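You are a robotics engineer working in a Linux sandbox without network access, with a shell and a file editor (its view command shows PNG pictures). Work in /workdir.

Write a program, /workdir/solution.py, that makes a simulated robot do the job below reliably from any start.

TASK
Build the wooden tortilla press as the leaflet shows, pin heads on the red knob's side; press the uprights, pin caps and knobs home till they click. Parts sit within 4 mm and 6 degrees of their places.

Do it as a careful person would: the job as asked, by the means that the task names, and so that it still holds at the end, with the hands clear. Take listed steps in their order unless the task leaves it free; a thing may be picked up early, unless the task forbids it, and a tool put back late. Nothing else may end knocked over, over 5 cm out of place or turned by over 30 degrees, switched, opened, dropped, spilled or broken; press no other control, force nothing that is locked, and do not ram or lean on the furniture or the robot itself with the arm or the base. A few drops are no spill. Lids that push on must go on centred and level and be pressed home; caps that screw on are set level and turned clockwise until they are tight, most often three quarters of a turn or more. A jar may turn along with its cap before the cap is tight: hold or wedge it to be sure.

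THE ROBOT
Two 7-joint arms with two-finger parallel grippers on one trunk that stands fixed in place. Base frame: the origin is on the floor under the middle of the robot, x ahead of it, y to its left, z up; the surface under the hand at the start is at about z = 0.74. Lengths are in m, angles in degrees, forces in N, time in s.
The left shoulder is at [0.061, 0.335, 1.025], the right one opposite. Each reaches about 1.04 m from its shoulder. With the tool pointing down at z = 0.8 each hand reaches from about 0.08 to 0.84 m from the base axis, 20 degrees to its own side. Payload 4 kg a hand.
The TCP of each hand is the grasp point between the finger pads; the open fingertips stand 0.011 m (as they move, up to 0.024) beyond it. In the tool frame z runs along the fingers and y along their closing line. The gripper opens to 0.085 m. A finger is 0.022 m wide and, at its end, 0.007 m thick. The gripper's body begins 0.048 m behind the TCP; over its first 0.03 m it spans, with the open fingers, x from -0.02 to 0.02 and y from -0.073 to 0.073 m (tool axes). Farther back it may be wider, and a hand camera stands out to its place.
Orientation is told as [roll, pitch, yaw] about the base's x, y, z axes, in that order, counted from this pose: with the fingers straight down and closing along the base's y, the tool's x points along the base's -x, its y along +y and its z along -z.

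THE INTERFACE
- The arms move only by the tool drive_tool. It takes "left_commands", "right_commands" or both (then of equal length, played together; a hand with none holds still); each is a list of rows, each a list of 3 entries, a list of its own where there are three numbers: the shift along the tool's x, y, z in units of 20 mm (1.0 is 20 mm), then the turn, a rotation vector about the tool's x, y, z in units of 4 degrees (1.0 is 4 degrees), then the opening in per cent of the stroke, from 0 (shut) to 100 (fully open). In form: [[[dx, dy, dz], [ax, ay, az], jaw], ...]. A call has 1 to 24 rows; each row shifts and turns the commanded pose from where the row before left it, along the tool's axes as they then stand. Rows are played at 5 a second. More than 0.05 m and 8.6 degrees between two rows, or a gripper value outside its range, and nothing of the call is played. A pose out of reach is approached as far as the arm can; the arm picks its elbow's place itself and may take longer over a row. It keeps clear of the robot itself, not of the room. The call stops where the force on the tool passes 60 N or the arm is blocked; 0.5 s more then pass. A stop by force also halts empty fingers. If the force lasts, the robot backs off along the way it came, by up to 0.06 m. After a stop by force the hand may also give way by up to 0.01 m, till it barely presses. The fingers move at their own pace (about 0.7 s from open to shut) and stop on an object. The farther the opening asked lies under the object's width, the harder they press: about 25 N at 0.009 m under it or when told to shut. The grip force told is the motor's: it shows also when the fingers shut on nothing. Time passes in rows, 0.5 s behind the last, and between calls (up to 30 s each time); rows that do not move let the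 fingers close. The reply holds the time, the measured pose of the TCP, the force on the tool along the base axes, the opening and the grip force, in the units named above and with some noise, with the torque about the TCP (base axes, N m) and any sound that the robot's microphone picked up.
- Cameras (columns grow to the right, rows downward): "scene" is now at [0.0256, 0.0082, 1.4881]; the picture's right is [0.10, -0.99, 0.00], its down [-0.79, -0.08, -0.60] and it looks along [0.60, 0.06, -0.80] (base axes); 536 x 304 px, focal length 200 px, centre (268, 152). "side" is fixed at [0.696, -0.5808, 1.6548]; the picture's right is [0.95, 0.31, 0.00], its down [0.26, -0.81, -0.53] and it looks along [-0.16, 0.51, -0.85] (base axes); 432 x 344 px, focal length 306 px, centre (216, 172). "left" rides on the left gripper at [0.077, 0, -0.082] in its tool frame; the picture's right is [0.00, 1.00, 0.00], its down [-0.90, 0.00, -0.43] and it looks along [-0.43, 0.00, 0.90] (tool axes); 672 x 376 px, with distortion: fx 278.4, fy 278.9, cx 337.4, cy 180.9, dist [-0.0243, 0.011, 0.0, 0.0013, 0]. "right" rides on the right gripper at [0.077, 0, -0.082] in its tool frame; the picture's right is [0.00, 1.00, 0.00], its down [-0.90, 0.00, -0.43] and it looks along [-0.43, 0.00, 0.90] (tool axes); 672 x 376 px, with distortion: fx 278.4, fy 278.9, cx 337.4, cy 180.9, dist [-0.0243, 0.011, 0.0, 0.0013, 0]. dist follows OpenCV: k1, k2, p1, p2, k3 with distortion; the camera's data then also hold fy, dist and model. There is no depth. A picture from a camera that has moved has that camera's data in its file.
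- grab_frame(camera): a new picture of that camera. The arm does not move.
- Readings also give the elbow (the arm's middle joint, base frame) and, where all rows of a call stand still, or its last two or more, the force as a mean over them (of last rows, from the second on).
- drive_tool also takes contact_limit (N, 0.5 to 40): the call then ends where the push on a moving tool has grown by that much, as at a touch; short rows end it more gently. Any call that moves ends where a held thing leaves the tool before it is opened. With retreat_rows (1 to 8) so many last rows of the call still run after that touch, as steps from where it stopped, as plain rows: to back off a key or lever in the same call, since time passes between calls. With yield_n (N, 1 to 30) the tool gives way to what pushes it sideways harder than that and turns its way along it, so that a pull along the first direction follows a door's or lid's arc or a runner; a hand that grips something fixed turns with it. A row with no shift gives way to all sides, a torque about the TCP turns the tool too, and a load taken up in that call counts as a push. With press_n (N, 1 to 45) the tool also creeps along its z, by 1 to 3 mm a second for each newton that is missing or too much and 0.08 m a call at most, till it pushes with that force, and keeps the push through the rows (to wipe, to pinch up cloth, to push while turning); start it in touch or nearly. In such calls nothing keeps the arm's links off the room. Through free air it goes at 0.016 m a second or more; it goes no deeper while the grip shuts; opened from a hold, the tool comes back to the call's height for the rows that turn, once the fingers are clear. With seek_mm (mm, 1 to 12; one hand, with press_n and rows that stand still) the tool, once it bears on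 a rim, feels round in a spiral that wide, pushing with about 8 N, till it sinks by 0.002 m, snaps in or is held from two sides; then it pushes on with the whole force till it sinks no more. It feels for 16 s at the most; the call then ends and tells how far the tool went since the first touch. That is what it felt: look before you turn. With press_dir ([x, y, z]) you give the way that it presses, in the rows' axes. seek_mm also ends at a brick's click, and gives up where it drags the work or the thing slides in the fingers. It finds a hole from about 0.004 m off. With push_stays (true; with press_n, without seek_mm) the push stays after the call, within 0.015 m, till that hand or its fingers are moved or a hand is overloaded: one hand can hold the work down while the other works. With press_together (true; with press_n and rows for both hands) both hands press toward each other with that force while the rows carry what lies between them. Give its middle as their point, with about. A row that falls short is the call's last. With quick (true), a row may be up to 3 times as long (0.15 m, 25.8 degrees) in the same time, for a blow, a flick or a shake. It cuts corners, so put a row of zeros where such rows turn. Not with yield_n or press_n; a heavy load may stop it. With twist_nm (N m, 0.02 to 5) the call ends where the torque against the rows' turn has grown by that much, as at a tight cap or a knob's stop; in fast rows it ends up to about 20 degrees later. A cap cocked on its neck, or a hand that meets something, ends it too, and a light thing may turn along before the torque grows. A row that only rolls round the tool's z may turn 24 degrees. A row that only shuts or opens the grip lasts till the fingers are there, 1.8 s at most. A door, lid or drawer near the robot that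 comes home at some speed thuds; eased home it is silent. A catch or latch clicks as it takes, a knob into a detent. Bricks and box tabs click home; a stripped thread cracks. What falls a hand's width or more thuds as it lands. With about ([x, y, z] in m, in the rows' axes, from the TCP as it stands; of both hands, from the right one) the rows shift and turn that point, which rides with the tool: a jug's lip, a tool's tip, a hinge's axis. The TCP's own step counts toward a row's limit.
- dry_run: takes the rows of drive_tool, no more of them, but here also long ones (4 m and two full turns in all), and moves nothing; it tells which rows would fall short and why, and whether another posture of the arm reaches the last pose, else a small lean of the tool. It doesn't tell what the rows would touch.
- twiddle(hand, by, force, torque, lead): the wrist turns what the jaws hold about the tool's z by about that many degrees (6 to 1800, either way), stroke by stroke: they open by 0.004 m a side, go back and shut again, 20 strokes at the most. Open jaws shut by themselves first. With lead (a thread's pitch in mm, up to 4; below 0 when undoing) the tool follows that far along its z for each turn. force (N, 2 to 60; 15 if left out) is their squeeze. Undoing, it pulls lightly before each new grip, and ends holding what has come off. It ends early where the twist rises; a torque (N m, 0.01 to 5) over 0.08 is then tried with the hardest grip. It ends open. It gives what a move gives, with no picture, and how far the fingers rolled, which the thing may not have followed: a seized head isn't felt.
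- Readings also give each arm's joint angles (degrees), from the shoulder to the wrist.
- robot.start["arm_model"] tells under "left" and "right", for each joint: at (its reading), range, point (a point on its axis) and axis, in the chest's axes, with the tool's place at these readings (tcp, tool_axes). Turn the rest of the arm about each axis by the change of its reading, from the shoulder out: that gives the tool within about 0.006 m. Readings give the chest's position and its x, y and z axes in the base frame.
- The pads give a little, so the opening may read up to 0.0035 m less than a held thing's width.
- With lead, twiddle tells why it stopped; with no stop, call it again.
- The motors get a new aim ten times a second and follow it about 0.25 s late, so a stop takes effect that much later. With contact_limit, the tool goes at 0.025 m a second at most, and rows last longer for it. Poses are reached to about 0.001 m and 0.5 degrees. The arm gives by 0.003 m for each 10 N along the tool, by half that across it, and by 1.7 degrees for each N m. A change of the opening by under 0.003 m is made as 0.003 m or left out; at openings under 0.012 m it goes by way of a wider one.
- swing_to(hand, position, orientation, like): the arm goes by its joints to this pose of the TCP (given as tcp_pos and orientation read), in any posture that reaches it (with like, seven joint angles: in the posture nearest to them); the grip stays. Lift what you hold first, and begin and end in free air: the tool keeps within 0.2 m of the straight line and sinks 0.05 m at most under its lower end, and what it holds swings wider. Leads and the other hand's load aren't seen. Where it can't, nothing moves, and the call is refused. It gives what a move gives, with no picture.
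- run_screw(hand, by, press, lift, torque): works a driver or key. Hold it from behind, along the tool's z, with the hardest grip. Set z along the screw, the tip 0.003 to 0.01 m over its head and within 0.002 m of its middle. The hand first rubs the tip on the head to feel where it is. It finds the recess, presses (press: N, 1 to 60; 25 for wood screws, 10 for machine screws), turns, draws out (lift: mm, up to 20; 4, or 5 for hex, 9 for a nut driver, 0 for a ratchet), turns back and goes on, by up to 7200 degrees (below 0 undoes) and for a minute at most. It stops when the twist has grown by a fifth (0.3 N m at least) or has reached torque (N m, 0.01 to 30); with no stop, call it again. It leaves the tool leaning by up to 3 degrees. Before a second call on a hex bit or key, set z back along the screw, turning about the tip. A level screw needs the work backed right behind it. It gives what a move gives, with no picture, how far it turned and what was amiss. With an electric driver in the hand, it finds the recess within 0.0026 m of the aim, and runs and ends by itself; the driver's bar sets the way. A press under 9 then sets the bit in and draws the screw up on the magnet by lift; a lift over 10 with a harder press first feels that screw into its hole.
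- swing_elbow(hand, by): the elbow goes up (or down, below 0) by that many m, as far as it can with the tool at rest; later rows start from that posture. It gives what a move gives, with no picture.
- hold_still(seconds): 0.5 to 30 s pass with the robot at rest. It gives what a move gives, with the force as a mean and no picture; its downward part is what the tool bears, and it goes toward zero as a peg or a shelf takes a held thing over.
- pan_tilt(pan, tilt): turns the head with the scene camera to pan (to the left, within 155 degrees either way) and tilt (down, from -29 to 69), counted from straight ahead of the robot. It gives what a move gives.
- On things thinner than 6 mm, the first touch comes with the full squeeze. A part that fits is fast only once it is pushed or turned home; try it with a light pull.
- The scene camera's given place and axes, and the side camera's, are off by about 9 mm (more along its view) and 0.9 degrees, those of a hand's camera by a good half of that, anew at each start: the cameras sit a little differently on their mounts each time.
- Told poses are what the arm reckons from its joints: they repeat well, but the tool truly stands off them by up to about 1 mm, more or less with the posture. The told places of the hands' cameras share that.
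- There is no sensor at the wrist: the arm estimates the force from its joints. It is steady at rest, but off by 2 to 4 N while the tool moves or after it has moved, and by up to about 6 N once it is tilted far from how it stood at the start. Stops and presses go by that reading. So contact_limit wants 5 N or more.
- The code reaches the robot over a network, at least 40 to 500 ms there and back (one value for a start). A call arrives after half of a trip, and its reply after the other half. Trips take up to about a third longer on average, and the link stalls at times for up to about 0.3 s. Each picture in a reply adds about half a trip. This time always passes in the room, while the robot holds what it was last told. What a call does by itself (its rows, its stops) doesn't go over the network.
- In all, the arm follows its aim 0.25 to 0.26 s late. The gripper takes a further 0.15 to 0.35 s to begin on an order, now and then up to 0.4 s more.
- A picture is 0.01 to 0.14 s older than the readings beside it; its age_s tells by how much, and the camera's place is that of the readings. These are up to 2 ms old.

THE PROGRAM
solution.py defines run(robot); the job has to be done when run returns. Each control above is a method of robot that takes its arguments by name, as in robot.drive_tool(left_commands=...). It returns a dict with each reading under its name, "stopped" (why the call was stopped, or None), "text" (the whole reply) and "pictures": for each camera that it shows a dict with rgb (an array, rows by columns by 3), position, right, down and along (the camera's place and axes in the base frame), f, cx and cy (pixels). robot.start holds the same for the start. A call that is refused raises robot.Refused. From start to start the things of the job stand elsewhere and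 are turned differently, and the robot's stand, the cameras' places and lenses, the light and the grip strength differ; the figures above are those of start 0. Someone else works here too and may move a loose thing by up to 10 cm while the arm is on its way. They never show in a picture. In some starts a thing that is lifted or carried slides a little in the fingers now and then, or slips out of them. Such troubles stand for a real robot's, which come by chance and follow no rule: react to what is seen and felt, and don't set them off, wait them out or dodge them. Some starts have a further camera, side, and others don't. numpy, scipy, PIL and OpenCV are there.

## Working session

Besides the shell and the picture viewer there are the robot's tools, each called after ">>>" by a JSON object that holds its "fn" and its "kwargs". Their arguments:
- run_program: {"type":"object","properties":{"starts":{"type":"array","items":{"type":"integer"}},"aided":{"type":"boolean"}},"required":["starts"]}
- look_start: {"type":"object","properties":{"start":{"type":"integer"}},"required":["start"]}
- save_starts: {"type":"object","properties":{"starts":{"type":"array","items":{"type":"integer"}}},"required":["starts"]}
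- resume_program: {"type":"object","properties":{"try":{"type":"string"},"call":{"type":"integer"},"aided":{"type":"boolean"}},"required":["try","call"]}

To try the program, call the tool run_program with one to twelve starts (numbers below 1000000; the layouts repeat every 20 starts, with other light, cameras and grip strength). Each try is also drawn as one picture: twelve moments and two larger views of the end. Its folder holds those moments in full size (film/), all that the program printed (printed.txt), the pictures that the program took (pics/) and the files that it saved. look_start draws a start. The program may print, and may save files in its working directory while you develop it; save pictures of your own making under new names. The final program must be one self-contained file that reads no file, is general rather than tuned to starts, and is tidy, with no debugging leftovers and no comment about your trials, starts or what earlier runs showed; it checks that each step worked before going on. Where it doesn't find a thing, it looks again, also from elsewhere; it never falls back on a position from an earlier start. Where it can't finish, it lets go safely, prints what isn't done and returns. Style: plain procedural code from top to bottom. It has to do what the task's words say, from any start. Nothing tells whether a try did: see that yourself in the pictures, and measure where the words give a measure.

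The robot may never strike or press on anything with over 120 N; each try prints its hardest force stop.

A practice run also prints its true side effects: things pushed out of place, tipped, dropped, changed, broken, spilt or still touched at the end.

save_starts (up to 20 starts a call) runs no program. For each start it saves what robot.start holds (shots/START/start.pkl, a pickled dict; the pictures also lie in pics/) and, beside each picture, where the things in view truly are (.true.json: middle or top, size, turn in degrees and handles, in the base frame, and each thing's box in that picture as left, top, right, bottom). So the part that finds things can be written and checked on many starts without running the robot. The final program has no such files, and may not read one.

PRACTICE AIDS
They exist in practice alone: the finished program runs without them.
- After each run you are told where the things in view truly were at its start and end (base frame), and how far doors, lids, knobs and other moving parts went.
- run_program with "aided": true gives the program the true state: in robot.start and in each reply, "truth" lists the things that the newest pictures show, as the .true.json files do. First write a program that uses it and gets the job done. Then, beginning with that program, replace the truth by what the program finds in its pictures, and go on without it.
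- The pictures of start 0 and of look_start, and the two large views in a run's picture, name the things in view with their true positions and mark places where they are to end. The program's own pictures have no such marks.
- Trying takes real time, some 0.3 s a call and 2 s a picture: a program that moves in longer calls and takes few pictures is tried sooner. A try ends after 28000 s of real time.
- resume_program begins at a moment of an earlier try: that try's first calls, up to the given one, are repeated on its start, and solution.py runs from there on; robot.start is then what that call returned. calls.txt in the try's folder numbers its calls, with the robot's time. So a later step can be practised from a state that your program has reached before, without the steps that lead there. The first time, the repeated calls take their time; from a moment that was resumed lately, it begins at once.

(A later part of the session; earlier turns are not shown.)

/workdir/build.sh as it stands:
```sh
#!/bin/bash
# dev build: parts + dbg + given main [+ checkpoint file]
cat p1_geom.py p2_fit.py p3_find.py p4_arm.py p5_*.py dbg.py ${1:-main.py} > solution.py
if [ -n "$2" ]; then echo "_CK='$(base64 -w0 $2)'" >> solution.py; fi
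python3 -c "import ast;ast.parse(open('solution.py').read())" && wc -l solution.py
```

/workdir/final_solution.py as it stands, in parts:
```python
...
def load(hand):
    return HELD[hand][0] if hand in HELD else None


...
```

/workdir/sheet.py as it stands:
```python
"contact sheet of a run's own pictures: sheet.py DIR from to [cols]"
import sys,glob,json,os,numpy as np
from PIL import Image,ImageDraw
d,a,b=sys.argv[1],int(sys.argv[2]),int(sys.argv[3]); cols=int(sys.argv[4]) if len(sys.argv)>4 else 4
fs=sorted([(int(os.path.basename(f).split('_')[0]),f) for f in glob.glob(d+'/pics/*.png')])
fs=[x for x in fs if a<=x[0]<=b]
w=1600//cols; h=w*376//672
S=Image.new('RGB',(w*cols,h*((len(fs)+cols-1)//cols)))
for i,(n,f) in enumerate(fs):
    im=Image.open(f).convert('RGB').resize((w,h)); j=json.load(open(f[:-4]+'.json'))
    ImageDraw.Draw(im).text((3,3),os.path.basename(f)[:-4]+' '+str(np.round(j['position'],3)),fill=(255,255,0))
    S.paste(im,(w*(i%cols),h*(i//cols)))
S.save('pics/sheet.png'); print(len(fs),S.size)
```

View /workdir/pics/sheet.png

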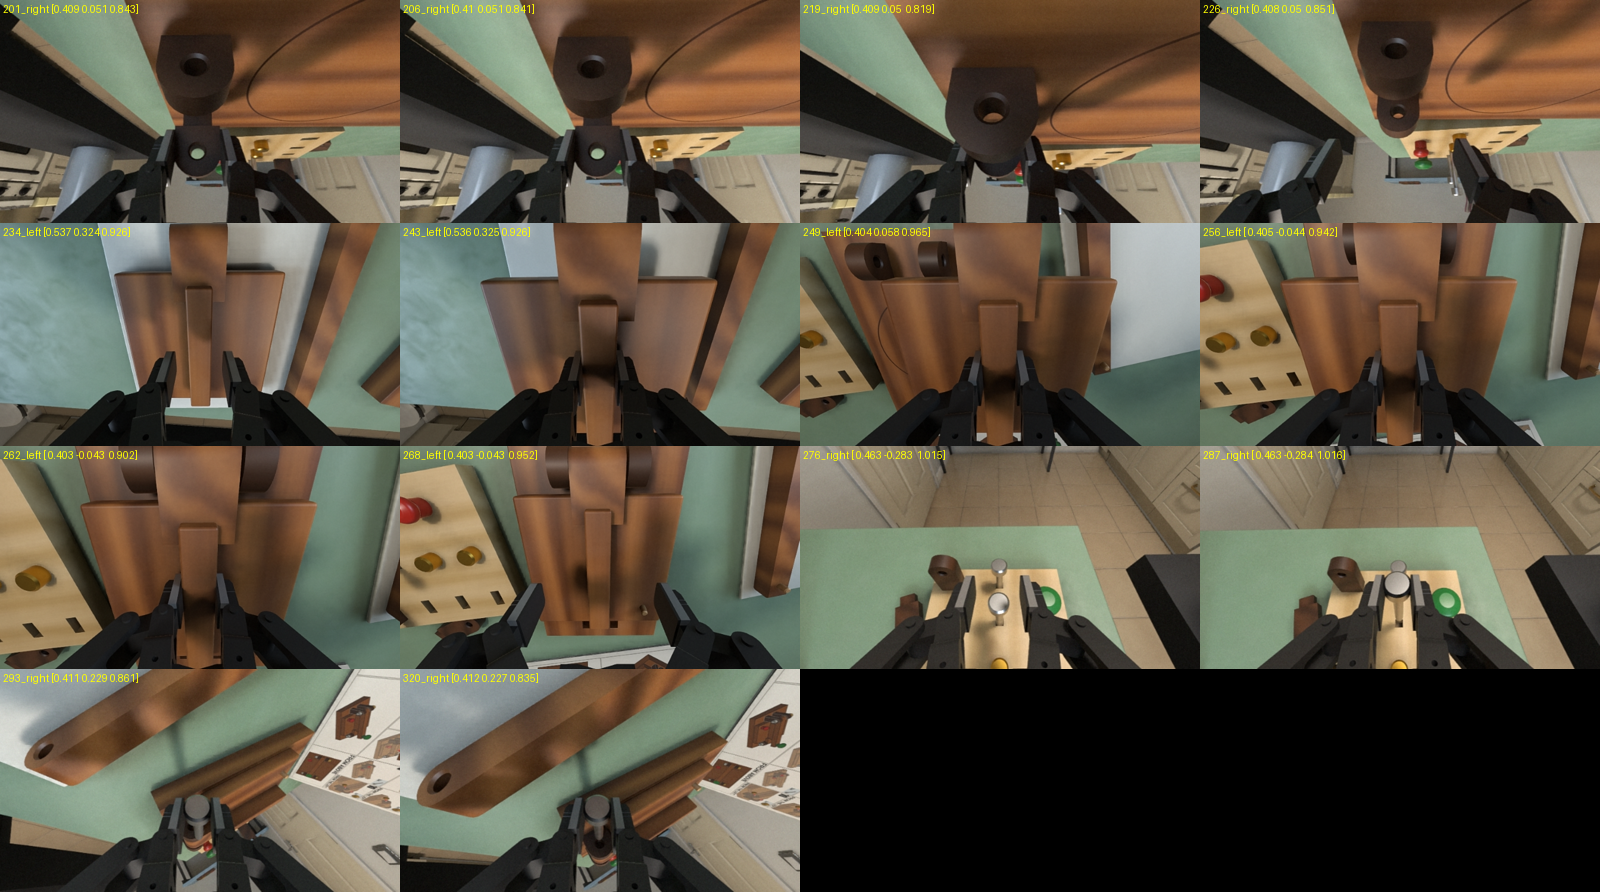

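```bash
cd /workdir && python3 - <<'E'
import glob,os,json
d='runs/039_start103'
fs=sorted([(int(os.path.basename(f).split('_')[0]),f) for f in glob.glob(d+'/pics/*.png')])
fs=[f for f in fs if f[0]>0]
g=[l.split() for l in open(d+'/calls.txt') if 'grab' in l]
print(len(fs),len(g))
for (n,f),c in list(zip(fs,g))[36:90]:
    j=json.load(open(f[:-4]+'.json')); print(n,os.path.basename(f),c[0],c[1],j['position'],j['along'])
E
python3 sheet.py runs/039_start103 293 480 5
```

```text
788 788
256 256_left.png 224 372.0 [0.4046, -0.0437, 0.9416] [0.4206, -0.0647, -0.905]
262 262_left.png 230 379.6 [0.4033, -0.0433, 0.9018] [0.4235, -0.0632, -0.9037]
268 268_left.png 235 386.2 [0.403, -0.0428, 0.9521] [0.4237, -0.0636, -0.9036]
276 276_right.png 242 400.2 [0.4634, -0.2828, 1.015] [-0.0057, -0.5661, -0.8243]
287 287_right.png 253 414.6 [0.4634, -0.2841, 1.0155] [-0.0105, -0.5691, -0.8222]
293 293_right.png 258 423.4 [0.4106, 0.2286, 0.8606] [0.1517, -0.8561, -0.494]
320 320_right.png 272 458.5 [0.4121, 0.227, 0.8353] [0.1517, -0.8545, -0.4969]
327 327_right.png 278 468.7 [0.3977, 0.1383, 0.8337] [0.1514, -0.8606, -0.4863]
329 329_right.png 280 470.2 [0.3978, 0.1385, 0.8339] [0.1511, -0.8603, -0.487]
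335 335_right.png 286 479.3 [0.4038, 0.1687, 0.8843] [0.1499, -0.8574, -0.4922]
345 345_left.png 295 493.6 [0.5521, 0.4023, 1.1384] [-0.0038, -0.0083, -1.0]
349 349_left.png 299 497.8 [0.6399, 0.1428, 1.1385] [0.0023, -0.0066, -1.0]
353 353_left.png 303 501.6 [0.4511, 0.2235, 1.1384] [0.002, -0.0068, -1.0]
360 360_right.png 310 512.5 [0.4588, -0.0765, 1.1412] [0.0071, -0.005, -1.0]
364 364_right.png 314 516.5 [0.659, -0.1341, 1.1408] [0.0041, -0.0085, -1.0]
369 369_right.png 318 520.7 [0.5379, -0.3559, 1.1405] [0.0081, -0.0052, -1.0]
375 375_right.png 324 542.9 [0.2756, -0.0914, 0.9793] [0.6082, 0.0021, -0.7938]
380 380_right.png 328 548.2 [0.3883, -0.2366, 0.9516] [0.0408, 0.5978, -0.8006]
384 384_right.png 332 552.7 [0.5127, -0.0892, 0.9734] [-0.5635, -0.0998, -0.8201]
388 388_right.png 336 557.1 [0.3916, 0.056, 0.959] [0.0603, -0.7182, -0.6932]
396 396_left.png 344 575.8 [0.2465, 0.0479, 0.9131] [0.7304, -0.0558, -0.6808]
401 401_left.png 348 581.5 [0.3946, -0.0949, 0.9122] [0.0158, 0.7412, -0.6712]
405 405_left.png 352 585.8 [0.5187, 0.052, 0.9286] [-0.6129, 0.0864, -0.7855]
410 410_left.png 357 594.0 [0.3899, 0.1942, 0.9128] [0.0709, -0.7232, -0.687]
418 418_right.png 364 610.3 [0.3949, 0.1375, 0.8752] [0.0042, -0.8182, -0.5749]
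429 429_right.png 375 624.9 [0.3948, 0.1324, 0.8733] [0.0058, -0.8155, -0.5788]
433 433_right.png 379 629.4 [0.3661, 0.1548, 0.8904] [0.1998, -0.6594, -0.7247]
441 441_left.png 386 647.5 [0.5115, 0.0776, 0.9557] [-0.6057, -0.6155, -0.5044]
453 453_right.png 398 669.0 [0.3728, 0.1673, 0.8389] [0.1622, -0.8087, -0.5654]
465 465_left.png 409 690.0 [0.521, 0.4332, 1.1387] [-0.0026, -0.0092, -1.0]
469 469_left.png 413 694.2 [0.6101, 0.1715, 1.1368] [0.0025, -0.0029, -1.0]
475 475_left.png 419 710.2 [0.4209, 0.2523, 1.1381] [-0.0023, -0.0048, -1.0]
483 483_right.png 426 722.6 [0.4275, -0.0459, 1.1408] [0.0051, -0.0099, -1.0]
487 487_right.png 430 726.5 [0.6285, -0.1059, 1.141] [0.0053, -0.0042, -1.0]
491 491_right.png 434 730.7 [0.5092, -0.3252, 1.1408] [0.007, -0.0101, -0.9999]
497 497_right.png 440 750.9 [0.5296, -0.3567, 0.9998] [0.7031, -0.0792, -0.7067]
504 504_right.png 446 765.9 [0.7188, -0.5316, 1.0052] [-0.0766, 0.7067, -0.7034]
508 508_right.png 450 770.0 [0.8315, -0.3469, 1.0481] [-0.3194, -0.0045, -0.9476]
512 512_right.png 454 774.9 [0.7126, -0.167, 1.0035] [-0.0235, -0.7325, -0.6803]
517 517_right.png 459 782.2 [0.6856, -0.4128, 0.9216] [0.6342, -0.2024, -0.7462]
522 522_right.png 464 790.6 [0.7706, -0.5545, 0.9214] [0.0539, 0.5658, -0.8228]
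527 527_right.png 468 794.6 [0.8317, -0.4386, 0.9596] [-0.228, -0.0494, -0.9725]
531 531_right.png 472 798.9 [0.8329, -0.3191, 0.9213] [-0.2141, -0.6168, -0.7574]
537 537_right.png 478 815.1 [0.4006, -0.6511, 0.9392] [0.7364, -0.0029, -0.6765]
541 541_right.png 482 820.3 [0.509, -0.7628, 0.9496] [0.14, 0.6495, -0.7474]
545 545_right.png 486 824.9 [0.656, -0.6417, 0.9521] [-0.6404, 0.0428, -0.7669]
549 549_right.png 490 831.7 [0.5365, -0.51, 0.9383] [0.0665, -0.7195, -0.6913]
555 555_right.png 495 840.5 [0.4632, -0.3839, 0.9321] [0.6376, -0.1008, -0.7637]
560 560_right.png 500 850.2 [0.5807, -0.5591, 0.9188] [-0.0883, 0.6745, -0.733]
564 564_right.png 504 854.5 [0.6721, -0.4142, 0.9522] [-0.4871, -0.0533, -0.8717]
568 568_right.png 508 859.3 [0.5806, -0.2725, 0.9177] [0.0253, -0.7349, -0.6776]
578 578_left.png 517 891.3 [0.2473, 0.1026, 0.9198] [0.6399, 0.0991, -0.7621]
582 582_left.png 521 896.2 [0.3682, -0.0021, 0.9068] [0.0671, 0.7222, -0.6884]
586 586_left.png 525 900.5 [0.4844, 0.1339, 0.9224] [-0.5728, 0.0974, -0.8139]
27 (1600, 1074)
```

View /workdir/pics/sheet.png

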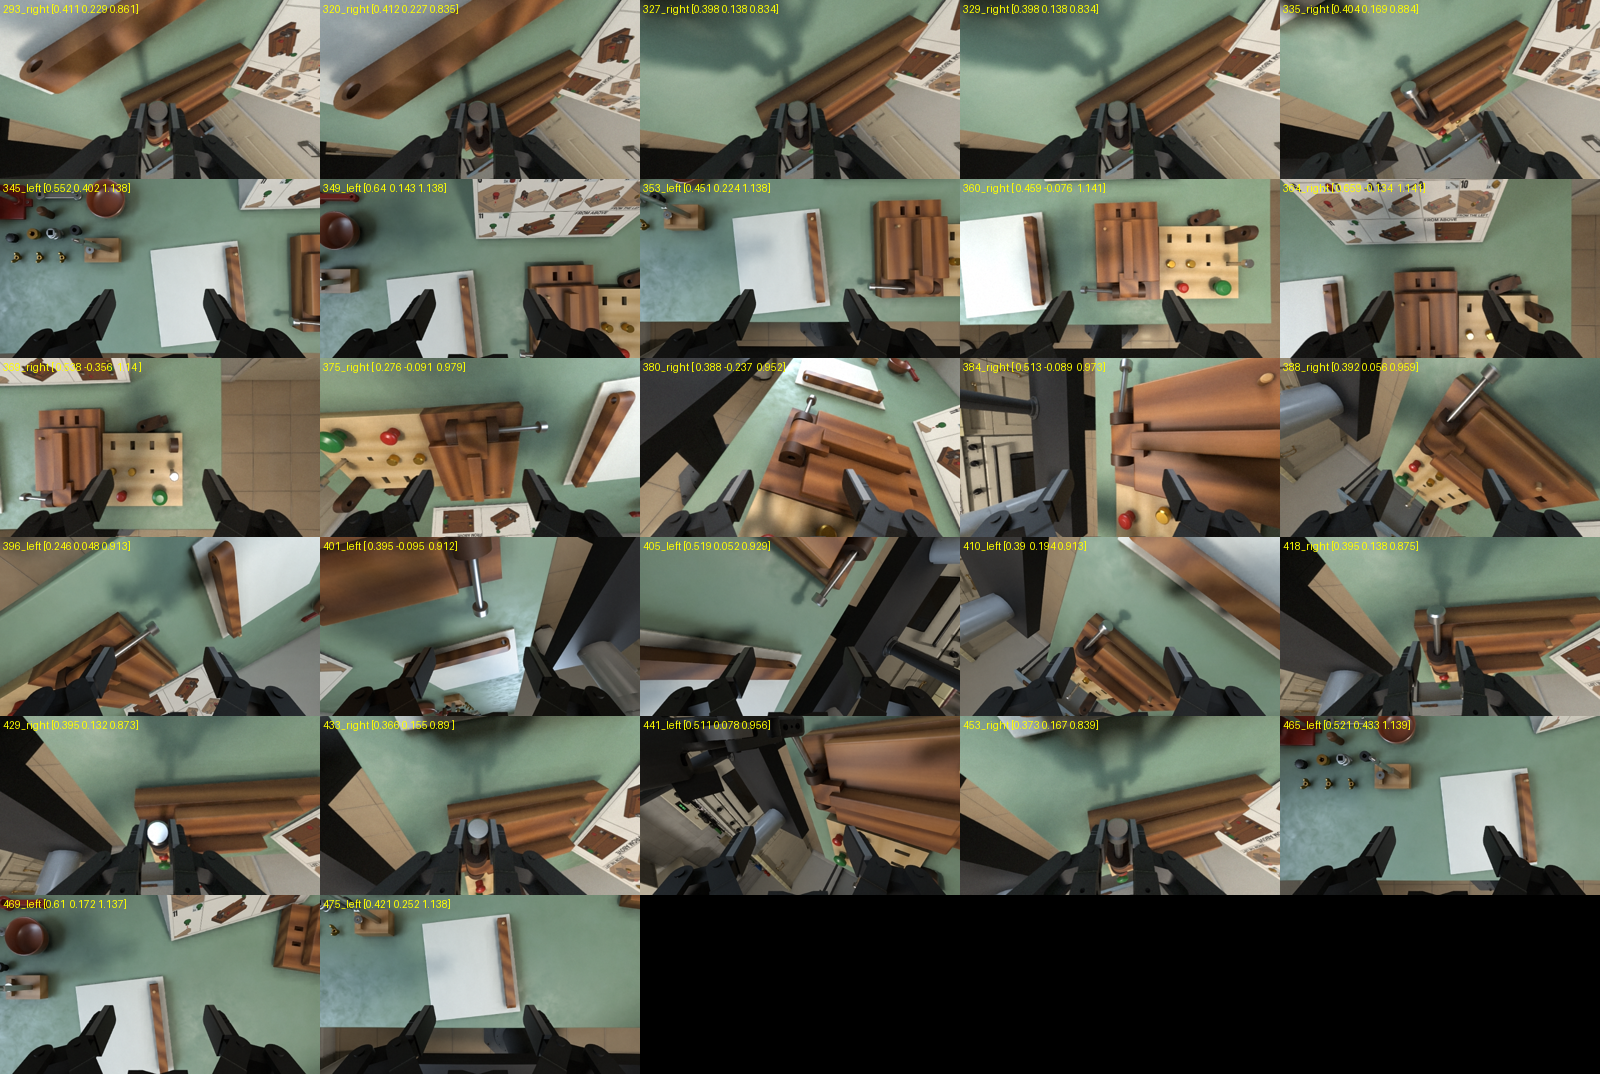

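```bash
cd /workdir && cat dbg.py; cat p5_b_see.py
```

```text
import pickle as _pk, time as _time
_snap0, _act0 = snap, act
_LOGF = open("log.txt", "a")
np.set_printoptions(precision=4, suppress=True, linewidth=200)
_LOG = {"n": 0, "calls": 0, "tag": ""}
def dbg(*a):
    print("[%d %.0fs/%.0f]" % (_LOG["calls"], NOW.get("clock", 0), _time.process_time()), *[np.round(x, 4) if isinstance(x, (np.ndarray, float)) else x for x in a], file=_LOGF, flush=True)
def act(control, **arguments):
    _LOG["calls"] += 1
    try:
        r = _act0(control, **arguments)
    except Exception as e:
        dbg("REFUSED", control, str(e)[:200]); raise
    extra = [l for l in r["text"].split("\n") if not l.startswith(("left_", "right_", "clock", "chest", "head pan", "stops so far", "left joints", "right joints", "truth"))]
    if control != "grab_frame" and (extra or control == "swing_to"): dbg("  ", control, {k: v for k, v in arguments.items() if "commands" not in k and k not in ("like", "position", "orientation", "press_dir")}, extra)
    return r
_dry0 = passes_dry_run
def passes_dry_run(hand, path):
    _LOG["calls"] += 1
    ok = _dry0(hand, path)
    if not ok: dbg("dry run failed", hand, path[-1][:3, 3])
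    return ok
def snap(hand):
    v = _snap0(hand)
    pic = dict(NOW["pictures"][hand]); pic["rgb"] = cv2.imencode(".png", np.asarray(pic["rgb"]))[1]
    _pk.dump(dict(pic=pic, hand=hand, r={k: x for k, x in NOW.items() if k not in ("pictures", "robot", "text", "arm_model")}, parts=dict(PARTS), held=dict(HELD), built=dict(BUILT), mount=dict(MOUNT), table=dict(TABLE), call=_LOG["calls"]),
             open("v%03d_%s%s.pkl" % (_LOG["n"], hand, _LOG["tag"]), "wb"))
    v["id"] = _LOG["n"]; _LOG["n"] += 1
    return v
_NAMES={'tortilla press base':'base','press plate':'plate','press lever':'lever','hinge cheek':'cheek','lever post':'post','long pin':'long pin','short pin':'short pin','pin cap':'cap','small red knob':'red knob','large green knob':'green knob','socket block':'block','parts board':'board','leaflet':'leaflet'}
def truth_poses(things):
    P={}
    for t in things:
        if t['name'] not in _NAMES: continue
        k=_NAMES[t['name']]; n=k
        if k in('cheek','post','cap'): n=k+(' 2' if k+' 1' in P else ' 1')
        R=turn(EZ,t['yaw'])
        if k in('cheek','post') and t['tilt']>45: R=R@turn(EY,90)
        P[n]=frame(at=t['centre'])@R@frame(at=-MODELS[k]['middle'])
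    return P

def truth_err(tag=""):
    if "truth" not in NOW: return
    out=[]
    for t in NOW["truth"]:
        k=_NAMES.get(t["name"])
        W=world(); c=[(np.linalg.norm(carry(W[n],shape(n)["middle"])-t["centre"]),n) for n in W if kind(n)==k]
        if c:
            n=min(c)[1]; out.append("%s %s"%(n,((carry(W[n],shape(n)["middle"])-t["centre"])*1000).round(1)))
    dbg("est-truth",tag,"; ".join(out))
def F(h): return np.round(NOW[h+"_force"],1)
def lean_of(p): return round(float(np.degrees(np.arccos(np.clip(-p[2,2],-1,1)))))
def grip_change(here,grip,pose):
    a=inv(here)@pose; d=a@inv(grip)
    return ((d[:3,3])*1000).round(1), np.degrees(rotvec(d[:3,:3])).round(1)
def truth_of(n):
    if n is None or "truth" not in NOW: return ""
    W=world(); m=carry(W[n],shape(n)["middle"])
    c=[t for t in NOW["truth"] if _NAMES.get(t["name"])==kind(n)]
    if not c: return n+" unseen"
    t=min(c,key=lambda t:np.linalg.norm(m-t["centre"]))
    return "%s err %s tilt %d/%d"%(n,((m-t["centre"])*1000).round(1),np.degrees(np.arccos(np.clip(W[n][2,2],-1,1))),t["tilt"])
def checkpoint(tag,**more):
    _pk.dump(dict(LOST=LOST,HOME=HOME,PARTS=PARTS,HELD=HELD,BUILT=BUILT,TABLE=TABLE,MOUNT=MOUNT,GREEN=GREEN,ARM=ARM,NOW={k:v for k,v in NOW.items() if k.endswith((" jaw"," grasp"," lifted"," origin"))},calls=_LOG["calls"],n=_LOG["n"],more=more),open("ck%04d.pkl"%_LOG["calls"],"wb")); dbg("CHECKPOINT",tag)
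def restore(robot):
    import base64; d=_pk.loads(base64.b64decode(_CK))
    NOW.update(robot.start,robot=robot)
    for k in "PARTS HELD BUILT TABLE MOUNT GREEN ARM NOW".split(): globals()[k].update(d[k])
    HOME.extend(d["HOME"]); LOST.update(d.get("LOST",{}))
    _LOG["calls"]=d["calls"]; _LOG["n"]=d["n"]; return d["more"]
def rel(job,hand,name=None):
    p=inv(goal_of(job))@world()[name or HELD[hand][0]]
    return "%s %s"%((p[:3,3]*1000).round(1),np.degrees(rotvec(p[:3,:3])).round(1) if kind(name or HELD[hand][0]) in("plate","lever") else np.degrees(p[:2,2]).round(1))
def dev_start(robot, steps):
    if "_CK" in globals(): steps += restore(robot)["steps"]
    if "_MORE" in globals(): del steps[len(HOME) + _MORE:]
    return "start"


# ---------------------------------------------------------------- keeping track of things

SURVEY = {"left": ((0.55, 0.40), (0.64, 0.14), (0.45, 0.22)), "right": ((0.46, -0.08), (0.66, -0.14), (0.54, -0.36))}
OVERHEAD = frame(np.array([[0, -1, 0], [-1, 0, 0], [0, 0, -1.0]]).T)
WHOLE_TABLE = np.array([SEARCH_CORNER, SEARCH_CORNER + SEARCH_SIZE])
SMALL_PARTS = (["cheek 1", "cheek 2", "post 1", "post 2"], ["long pin", "short pin"], ["cap 1", "cap 2"],
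               ["red knob"], ["green knob"])
SEEN = 0.45     # the least quality of a fit that is believed
ON_TABLE = freedom((0.003, 0.003, 0.0003), (0, 0, 4))
ON_BASE = freedom((0.003, 0.003, 0.0007), (0, 0, 1.5))
FINE = freedom((0.001, 0.001, 0.0005), (0, 0, 0.3))
SEATED = freedom((0.002, 0.002, 0.001), (0.3, 0.3, 1.5))


def middle_of(name):
    return carry(PARTS[name], shape(name)["middle"])


def steadied(name, pose):
    """The pose of a loose part, let down on what it lies on, where it nearly is so: exactly level, or for a round
    part on its side, tipped till it lies lowest."""
    up, middle = np.abs(pose[2, :3]).argmax(), carry(pose, shape(name)["middle"])
    level = abs(pose[2, up]) > (0.99 if kind(name) in ROUND and name not in PIN_SHAFT else 0.999)
    if name in BUILT or name in ("lever", "leaflet") or not (level or lies_round(name, pose)):
        return pose
    top = heights({n: p for n, p in PARTS.items() if name not in FLOORED and n != name and middle_of(n)[2] < middle[2]})
    if lies_round(name, pose):
        tips = np.radians(np.arange(-6, 6.1, 0.25))[:, None] * unit(np.cross(EZ, pose[:3, 2]))
        tries = np.array([twisted(pose, np.append(np.zeros(3), tip), middle) for tip in tips])
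        sinks = headroom(cv2.erode(top, np.ones((5, 5))), tries, part_cloud(name))
        pose, sink = tries[sinks.argmax()], sinks.max()
    else:
        pose = twisted(pose, np.append(np.zeros(3), np.cross(pose[:3, up] / pose[2, up], EZ)), middle)
        sink = carry(pose, shape(name)["corners"])[:, 2].min() - height_at(top, middle)
    return moved(pose, -sink * EZ) if abs(sink) < 0.004 else pose


def note(name, pose):
    PARTS.update(with_riders(name, pose))
    if name in BUILT:
        BUILT[name] = inv(PARTS["base"]) @ pose


def confirm(name, views, starts=None, free=None, least=SEEN):
    """Corrects the part's pose from the views; tells whether it is there at all."""
    quality, pose = refit(name, views, world(), starts or [PARTS[name]], free)
    least *= 0.75 if name in PIN_SHAFT else 1   # steel shows its edges faintly
    dbg("confirm", name, quality, (np.array(apart(PARTS[name], pose)) * (1000, 1)).round(1))
    if quality > least:
        note(name, pose if free is not None else steadied(name, pose))
    return quality > least


def confirm_hinged(name, views):
    """Corrects the pose of the plate or the lever, which can swing a little to the sides about their hinges."""
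    hinge, middle = shift(0, SLOT_Y * (name == "plate"), 0), PARTS["base"] @ HINGED[name]
    swings = [(PARTS[name], yaw) for yaw in (0, -1.3, 1.3)] + [(middle, yaw) for yaw in (-5.2, -3.9, -2.6, 0, 2.6, 3.9, 5.2)]
    starts = [pose @ hinge @ turn(EZ, yaw) @ inv(hinge) for pose, yaw in swings if name == "lever" or abs(yaw) < 3]
    confirm(name, views, starts, freedom((0.001, 0.0004, 0.0003), (0, 0, 0.6), PARTS["base"][:3, :3]), 0.35)


def survey(offset):
    """Pictures of the whole table from above."""
    views = []
    for hand in [hand for hand in HANDS if hand not in HELD]:
        park(OTHER[hand])
        set_jaws(hand, STROKE)
        for x, y in SURVEY[hand]:
            if go(hand, [shift(x + offset, y - offset, TABLE["z"] + 0.41) @ OVERHEAD @ inv(MOUNT[hand])]):
                views.append(snap(hand))
    return views


def collect(names, views, zone, least, **options):
    """Finds as many of the named parts as the views show well enough."""
    names = [name for name in names if name not in world()]
    while names:
        quality, name, pose = search(names, views, world(), zone, **options)
        if quality < least:
            break
        dbg("found", name, quality)
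        note(name, steadied(name, pose))
        names.remove(name)
        if name in ("base", "block", "lever"):
            confirm(name, views, look_alikes(name, pose), least=least)


def work_zone():
    """The table without the end where other people's things lie."""
    zone = WHOLE_TABLE.copy()
    if "board" in PARTS:
        zone[1, 1] = PARTS["board"][1, 3] + 0.22
    return zone


def find_large(views):
    """Finds the base and the block, by one camera at a time, since the two may not agree yet."""
    for least in (0.5, 0.2):
        for own in filter(None, ([view for view in views if view["hand"] == hand] for hand in HANDS[::-1])):
            for name in ("base", "block"):
                collect([name], own, WHOLE_TABLE, least, reaches=(16, 10, 6, 4, 3, 2), count=2)
    need("base" in PARTS, "the base isn't found")


def find_rest(views):
    for name in ("board", "plate", "lever"):
        collect([name], views, work_zone(), 0.25, count=3)
    for names in SMALL_PARTS:
        collect(names, views, work_zone(), 0.35)


def find_leaflet(views):
    """It stands behind the base, in the way of the arms."""
    zone = PARTS["base"][:2, 3] + np.array([(0.15, -0.25), (0.55, 0.25)])
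    collect(["leaflet"], views, zone, 0.01, reaches=(14, 12, 10, 8, 6, 4, 3, 2), count=4)


def calibrate(views):
    """Corrects the cameras' seats on the hands together with the poses of the base and the block."""
    names = [name for name in ("base", "block") if name in PARTS]
    for reaches in [(24, 20, 16, 13, 8, 5, 3), (13, 13, 6, 4, 3, 2), (3, 2, 2, 1.5, 1.5, 1.5)]:
        groups = [([name], freedom((0.004, 0.004, 0), (0, 0, 1))) for name in names]
        PARTS.update(fit(views, PARTS, groups, reaches, freedom((0.004,) * 3, (0.6,) * 3))[0])


def get_bearings(offset):
    """Surveys the table, calibrates both cameras on the base and finds every part."""
    views = survey(offset)
    PARTS.clear()
    find_table(views)
    find_large(views)
    calibrate(views)
    find_leaflet(views)
    find_rest(views)
    near = []
    for hand in HANDS[::-1]:
        park(OTHER[hand])
        side = ARM[hand]["side"]
        for x, y in ((0.8, 0), (0.1, -0.8 * side), (-0.3, 0.2 * side), (0.4, 0.6 * side)):
            near += filter(None, [look(hand, middle_of("base"), 0.25, unit(np.array([x, y, -1.0])))])
    calibrate(views + near)
    for name in [name for name in PARTS if name not in ("base", "block")]:
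        del PARTS[name]
    for name in list(PARTS):
        confirm(name, views + near, look_alikes(name, PARTS[name]))
    find_leaflet(views + near)
    find_rest(views)
    need(all(refit("base", [view], PARTS, [PARTS["base"]], freedom((0.001,) * 3, (0, 0, 0.3)))[0] > SEEN for view in near),
         "the base isn't where it was")


def forget(name):
    if name in PARTS:
        LOST[name] = PARTS.pop(name)
    BUILT.pop(name, None)


def close_ups(name, spot):
    """Pictures of the spot from all round, from as near as suits the part."""
    distance = 0.16 + 0.6 * shape(name)["size"].max()
    hand = min(HANDS, key=lambda h: np.linalg.norm(spot - ARM[h]["shoulder"]))
    park(OTHER[hand])
    set_jaws(hand, STROKE)
    return list(filter(None, (look(hand, spot, distance, unit(np.array([x, y, -1.0])))
                              for x, y in ((0.9, 0), (0, 0.9), (-0.7, 0), (0, -0.9)))))


def suspects(name, views, hints):
    """Places where the part may be: hints that suit the views, spots of its colour, and where it last was."""
    maps, top = [evidence(view, shape(name)["colour"], PARTS) for view in views], heights(PARTS)
    fits = sorted((judge(name, pose, views, maps, PARTS, (5, 4, 3, 2, 1.5), likely=True) for pose in hints), key=lambda f: -f[0])
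    spots = [carry(pose, shape(name)["middle"]) for quality, _, pose in fits if quality > SEEN]
    spots += [np.append(middle, height_at(top, middle) + 0.012) for middle, _ in patches(views, maps, work_zone())[:4]]
    return spots + [carry(pose, shape(name)["middle"]) for pose in hints[:1]]


def likely_poses(name):
    """Where a missing part may be: come down from its last known pose or still in it, in its place on the base,
    or in the socket block, where a pin may lean."""
    last = [LOST[name]] if name in LOST else []
    poses = [moved(pose, -max(headroom(heights(PARTS), pose[None], part_cloud(name))[0], 0) * EZ) for pose in last] + last
    if name in HINGED:
        poses.append(PARTS["base"] @ HINGED[name])
    if name in PIN_SHAFT:
        pivot, taken = shift(0, 0, 0.012 - PIN_SHAFT[name]), [PARTS[other] for other in PIN_SHAFT if other in PARTS]
        empty = [seat for seat in seats(name, PARTS) if all(np.linalg.norm((pose - seat)[:2, 3]) > 0.02 for pose in taken)]
        poses += [seat @ pivot @ turn(np.append(axis, 0), 6) @ inv(pivot) for seat in empty for axis in circle(1, 8)]
    return poses + seats(name, PARTS)


def hunt(names, views):
    """Looks closely at each place where a missing one of these parts may be, till none is missing."""
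    missing, visited = [name for name in names if name not in PARTS], []
    hints = {name: likely_poses(name) for name in missing}
    for spot in [spot for name in missing for spot in suspects(name, views, hints[name])]:
        if missing and all(np.linalg.norm(spot - other) > 0.035 for other in visited):
            visited.append(spot)
            near = close_ups(missing[0], spot)
            while missing and len(near) > 1:
                quality, name, pose = max((make_out(name, near, PARTS, spot, hints[name]) for name in missing), key=lambda f: f[0])
                if quality < (SEEN if name in HINGED else 0.5):
                    break
                note(name, steadied(name, pose))
                missing.remove(name)
                dbg("hunted", name, quality, truth_of(name))


def find_base(views):
    """Finds the base again, with all that is built on it: where it was, by its colour, or near where it was."""
    last = PARTS["base"]
    if not confirm("base", views, least=0.62):
        others = {name: pose for name, pose in PARTS.items() if name not in with_riders("base", last)}
        pose = search(["base"], views, others, work_zone(), reaches=(16, 10, 6, 4, 3, 2), count=3)[2]
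        near = [last] + [last @ shift(x, y, 0) @ turn(EZ, yaw) for x, y in circle(0.018, 6) for yaw in (-5, 5)]
        need(confirm("base", views, near + look_alikes("base", last if pose is None else pose), least=0.42), "the base isn't found")


def take_stock(offset):
    """Looks over the whole table again and searches for all that isn't where it was; with a full hand, only for the base."""
    views, were = survey(offset), dict(PARTS)
    find_base(views)
    for name in set(HINGED) & set(HOME):
        confirm_hinged(name, views)
    if HELD:
        return
    for name in [name for name in PARTS if name not in ("base", "leaflet") and name not in BUILT]:
        if not confirm(name, views, least=0.6 if name in PIN_SHAFT else 0.42):
            forget(name)
    find_large(views)
    for name in [name for name in BUILT if name not in HOME]:
        near = close_ups(name, middle_of(name))
        confirm("base", near, free=ON_BASE)
        if not confirm(name, near, [PARTS[name], were[name]], SEATED):
            forget(name)
    collect(["board"], views, work_zone(), 0.25, count=3)
    for names in (["plate"], ["lever"], *SMALL_PARTS):
        hunt(names, views)
```

```bash
cd /workdir && cp solution.py final_039.py && cat > main_pin.py <<'E'
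MOST_TROUBLES = 2
_MORE = 4
_run0 = run
_steps0 = leaflet_steps
def leaflet_steps(): return _steps0()[:4]
E
./build.sh main_pin.py
```

```text
2609 solution.py
```

>>> {"fn": "run_program", "kwargs": {"starts": [103], "aided": true}}

```text
start 103: the program ran to its end; ended at 514 s after 299 calls; force stops 0; side effects: none; picture: runs/040_start103/film.png
truly, at the start (base frame, m): tortilla press base middle [0.5, -0.058, 0.756], turned 81.0 degrees; long pin middle [0.461, -0.332, 0.802], turned -91.0 degrees; short pin middle [0.46, -0.389, 0.79], turned -91.0 degrees; press plate middle [0.459, 0.315, 0.769], turned -84.0 degrees; press lever middle [0.473, 0.176, 0.765], turned -84.0 degrees; hinge cheek middle [0.602, -0.279, 0.768], turned 60.0 degrees; hinge cheek middle [0.6, -0.235, 0.749], turned 103.0 degrees; lever post middle [0.601, -0.334, 0.749], turned -72.0 degrees; lever post middle [0.535, -0.39, 0.798], turned -91.0 degrees; pin cap middle [0.461, -0.276, 0.776], turned -91.0 degrees; pin cap middle [0.462, -0.219, 0.776], turned -91.0 degrees; small red knob middle [0.397, -0.249, 0.782], turned -91.0 degrees; large green knob middle [0.396, -0.354, 0.786], turned -91.0 degrees; socket block middle [0.466, -0.304, 0.754], turned -91.0 degrees; parts board middle [0.462, 0.28, 0.743], turned -84.0 degrees
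truly, at the end (base frame, m): tortilla press base middle [0.5, -0.059, 0.756], turned 81.0 degrees; long pin middle [0.391, -0.041, 0.791], turned -9.0 degrees; short pin middle [0.46, -0.389, 0.79], turned -91.0 degrees; press plate middle [0.479, -0.056, 0.795], turned 81.0 degrees; press lever middle [0.473, 0.176, 0.765], turned -84.0 degrees; hinge cheek middle [0.397, -0.008, 0.782], turned 81.0 degrees; hinge cheek middle [0.386, -0.075, 0.782], turned 81.0 degrees; lever post middle [0.601, -0.334, 0.749], turned -72.0 degrees; lever post middle [0.535, -0.39, 0.798], turned -91.0 degrees; pin cap middle [0.461, -0.276, 0.776], turned -91.0 degrees; pin cap middle [0.462, -0.219, 0.776], turned -91.0 degrees; small red knob middle [0.397, -0.249, 0.782], turned -91.0 degrees; large green knob middle [0.396, -0.354, 0.786], turned -91.0 degrees; mill spindle middle [0.595, 0.548, 0.838], turned -90.0 degrees; socket block middle [0.466, -0.304, 0.754], turned -91.0 degrees; spindle block middle [0.595, 0.57, 0.758], turned -90.0 degrees
The press is built.
```

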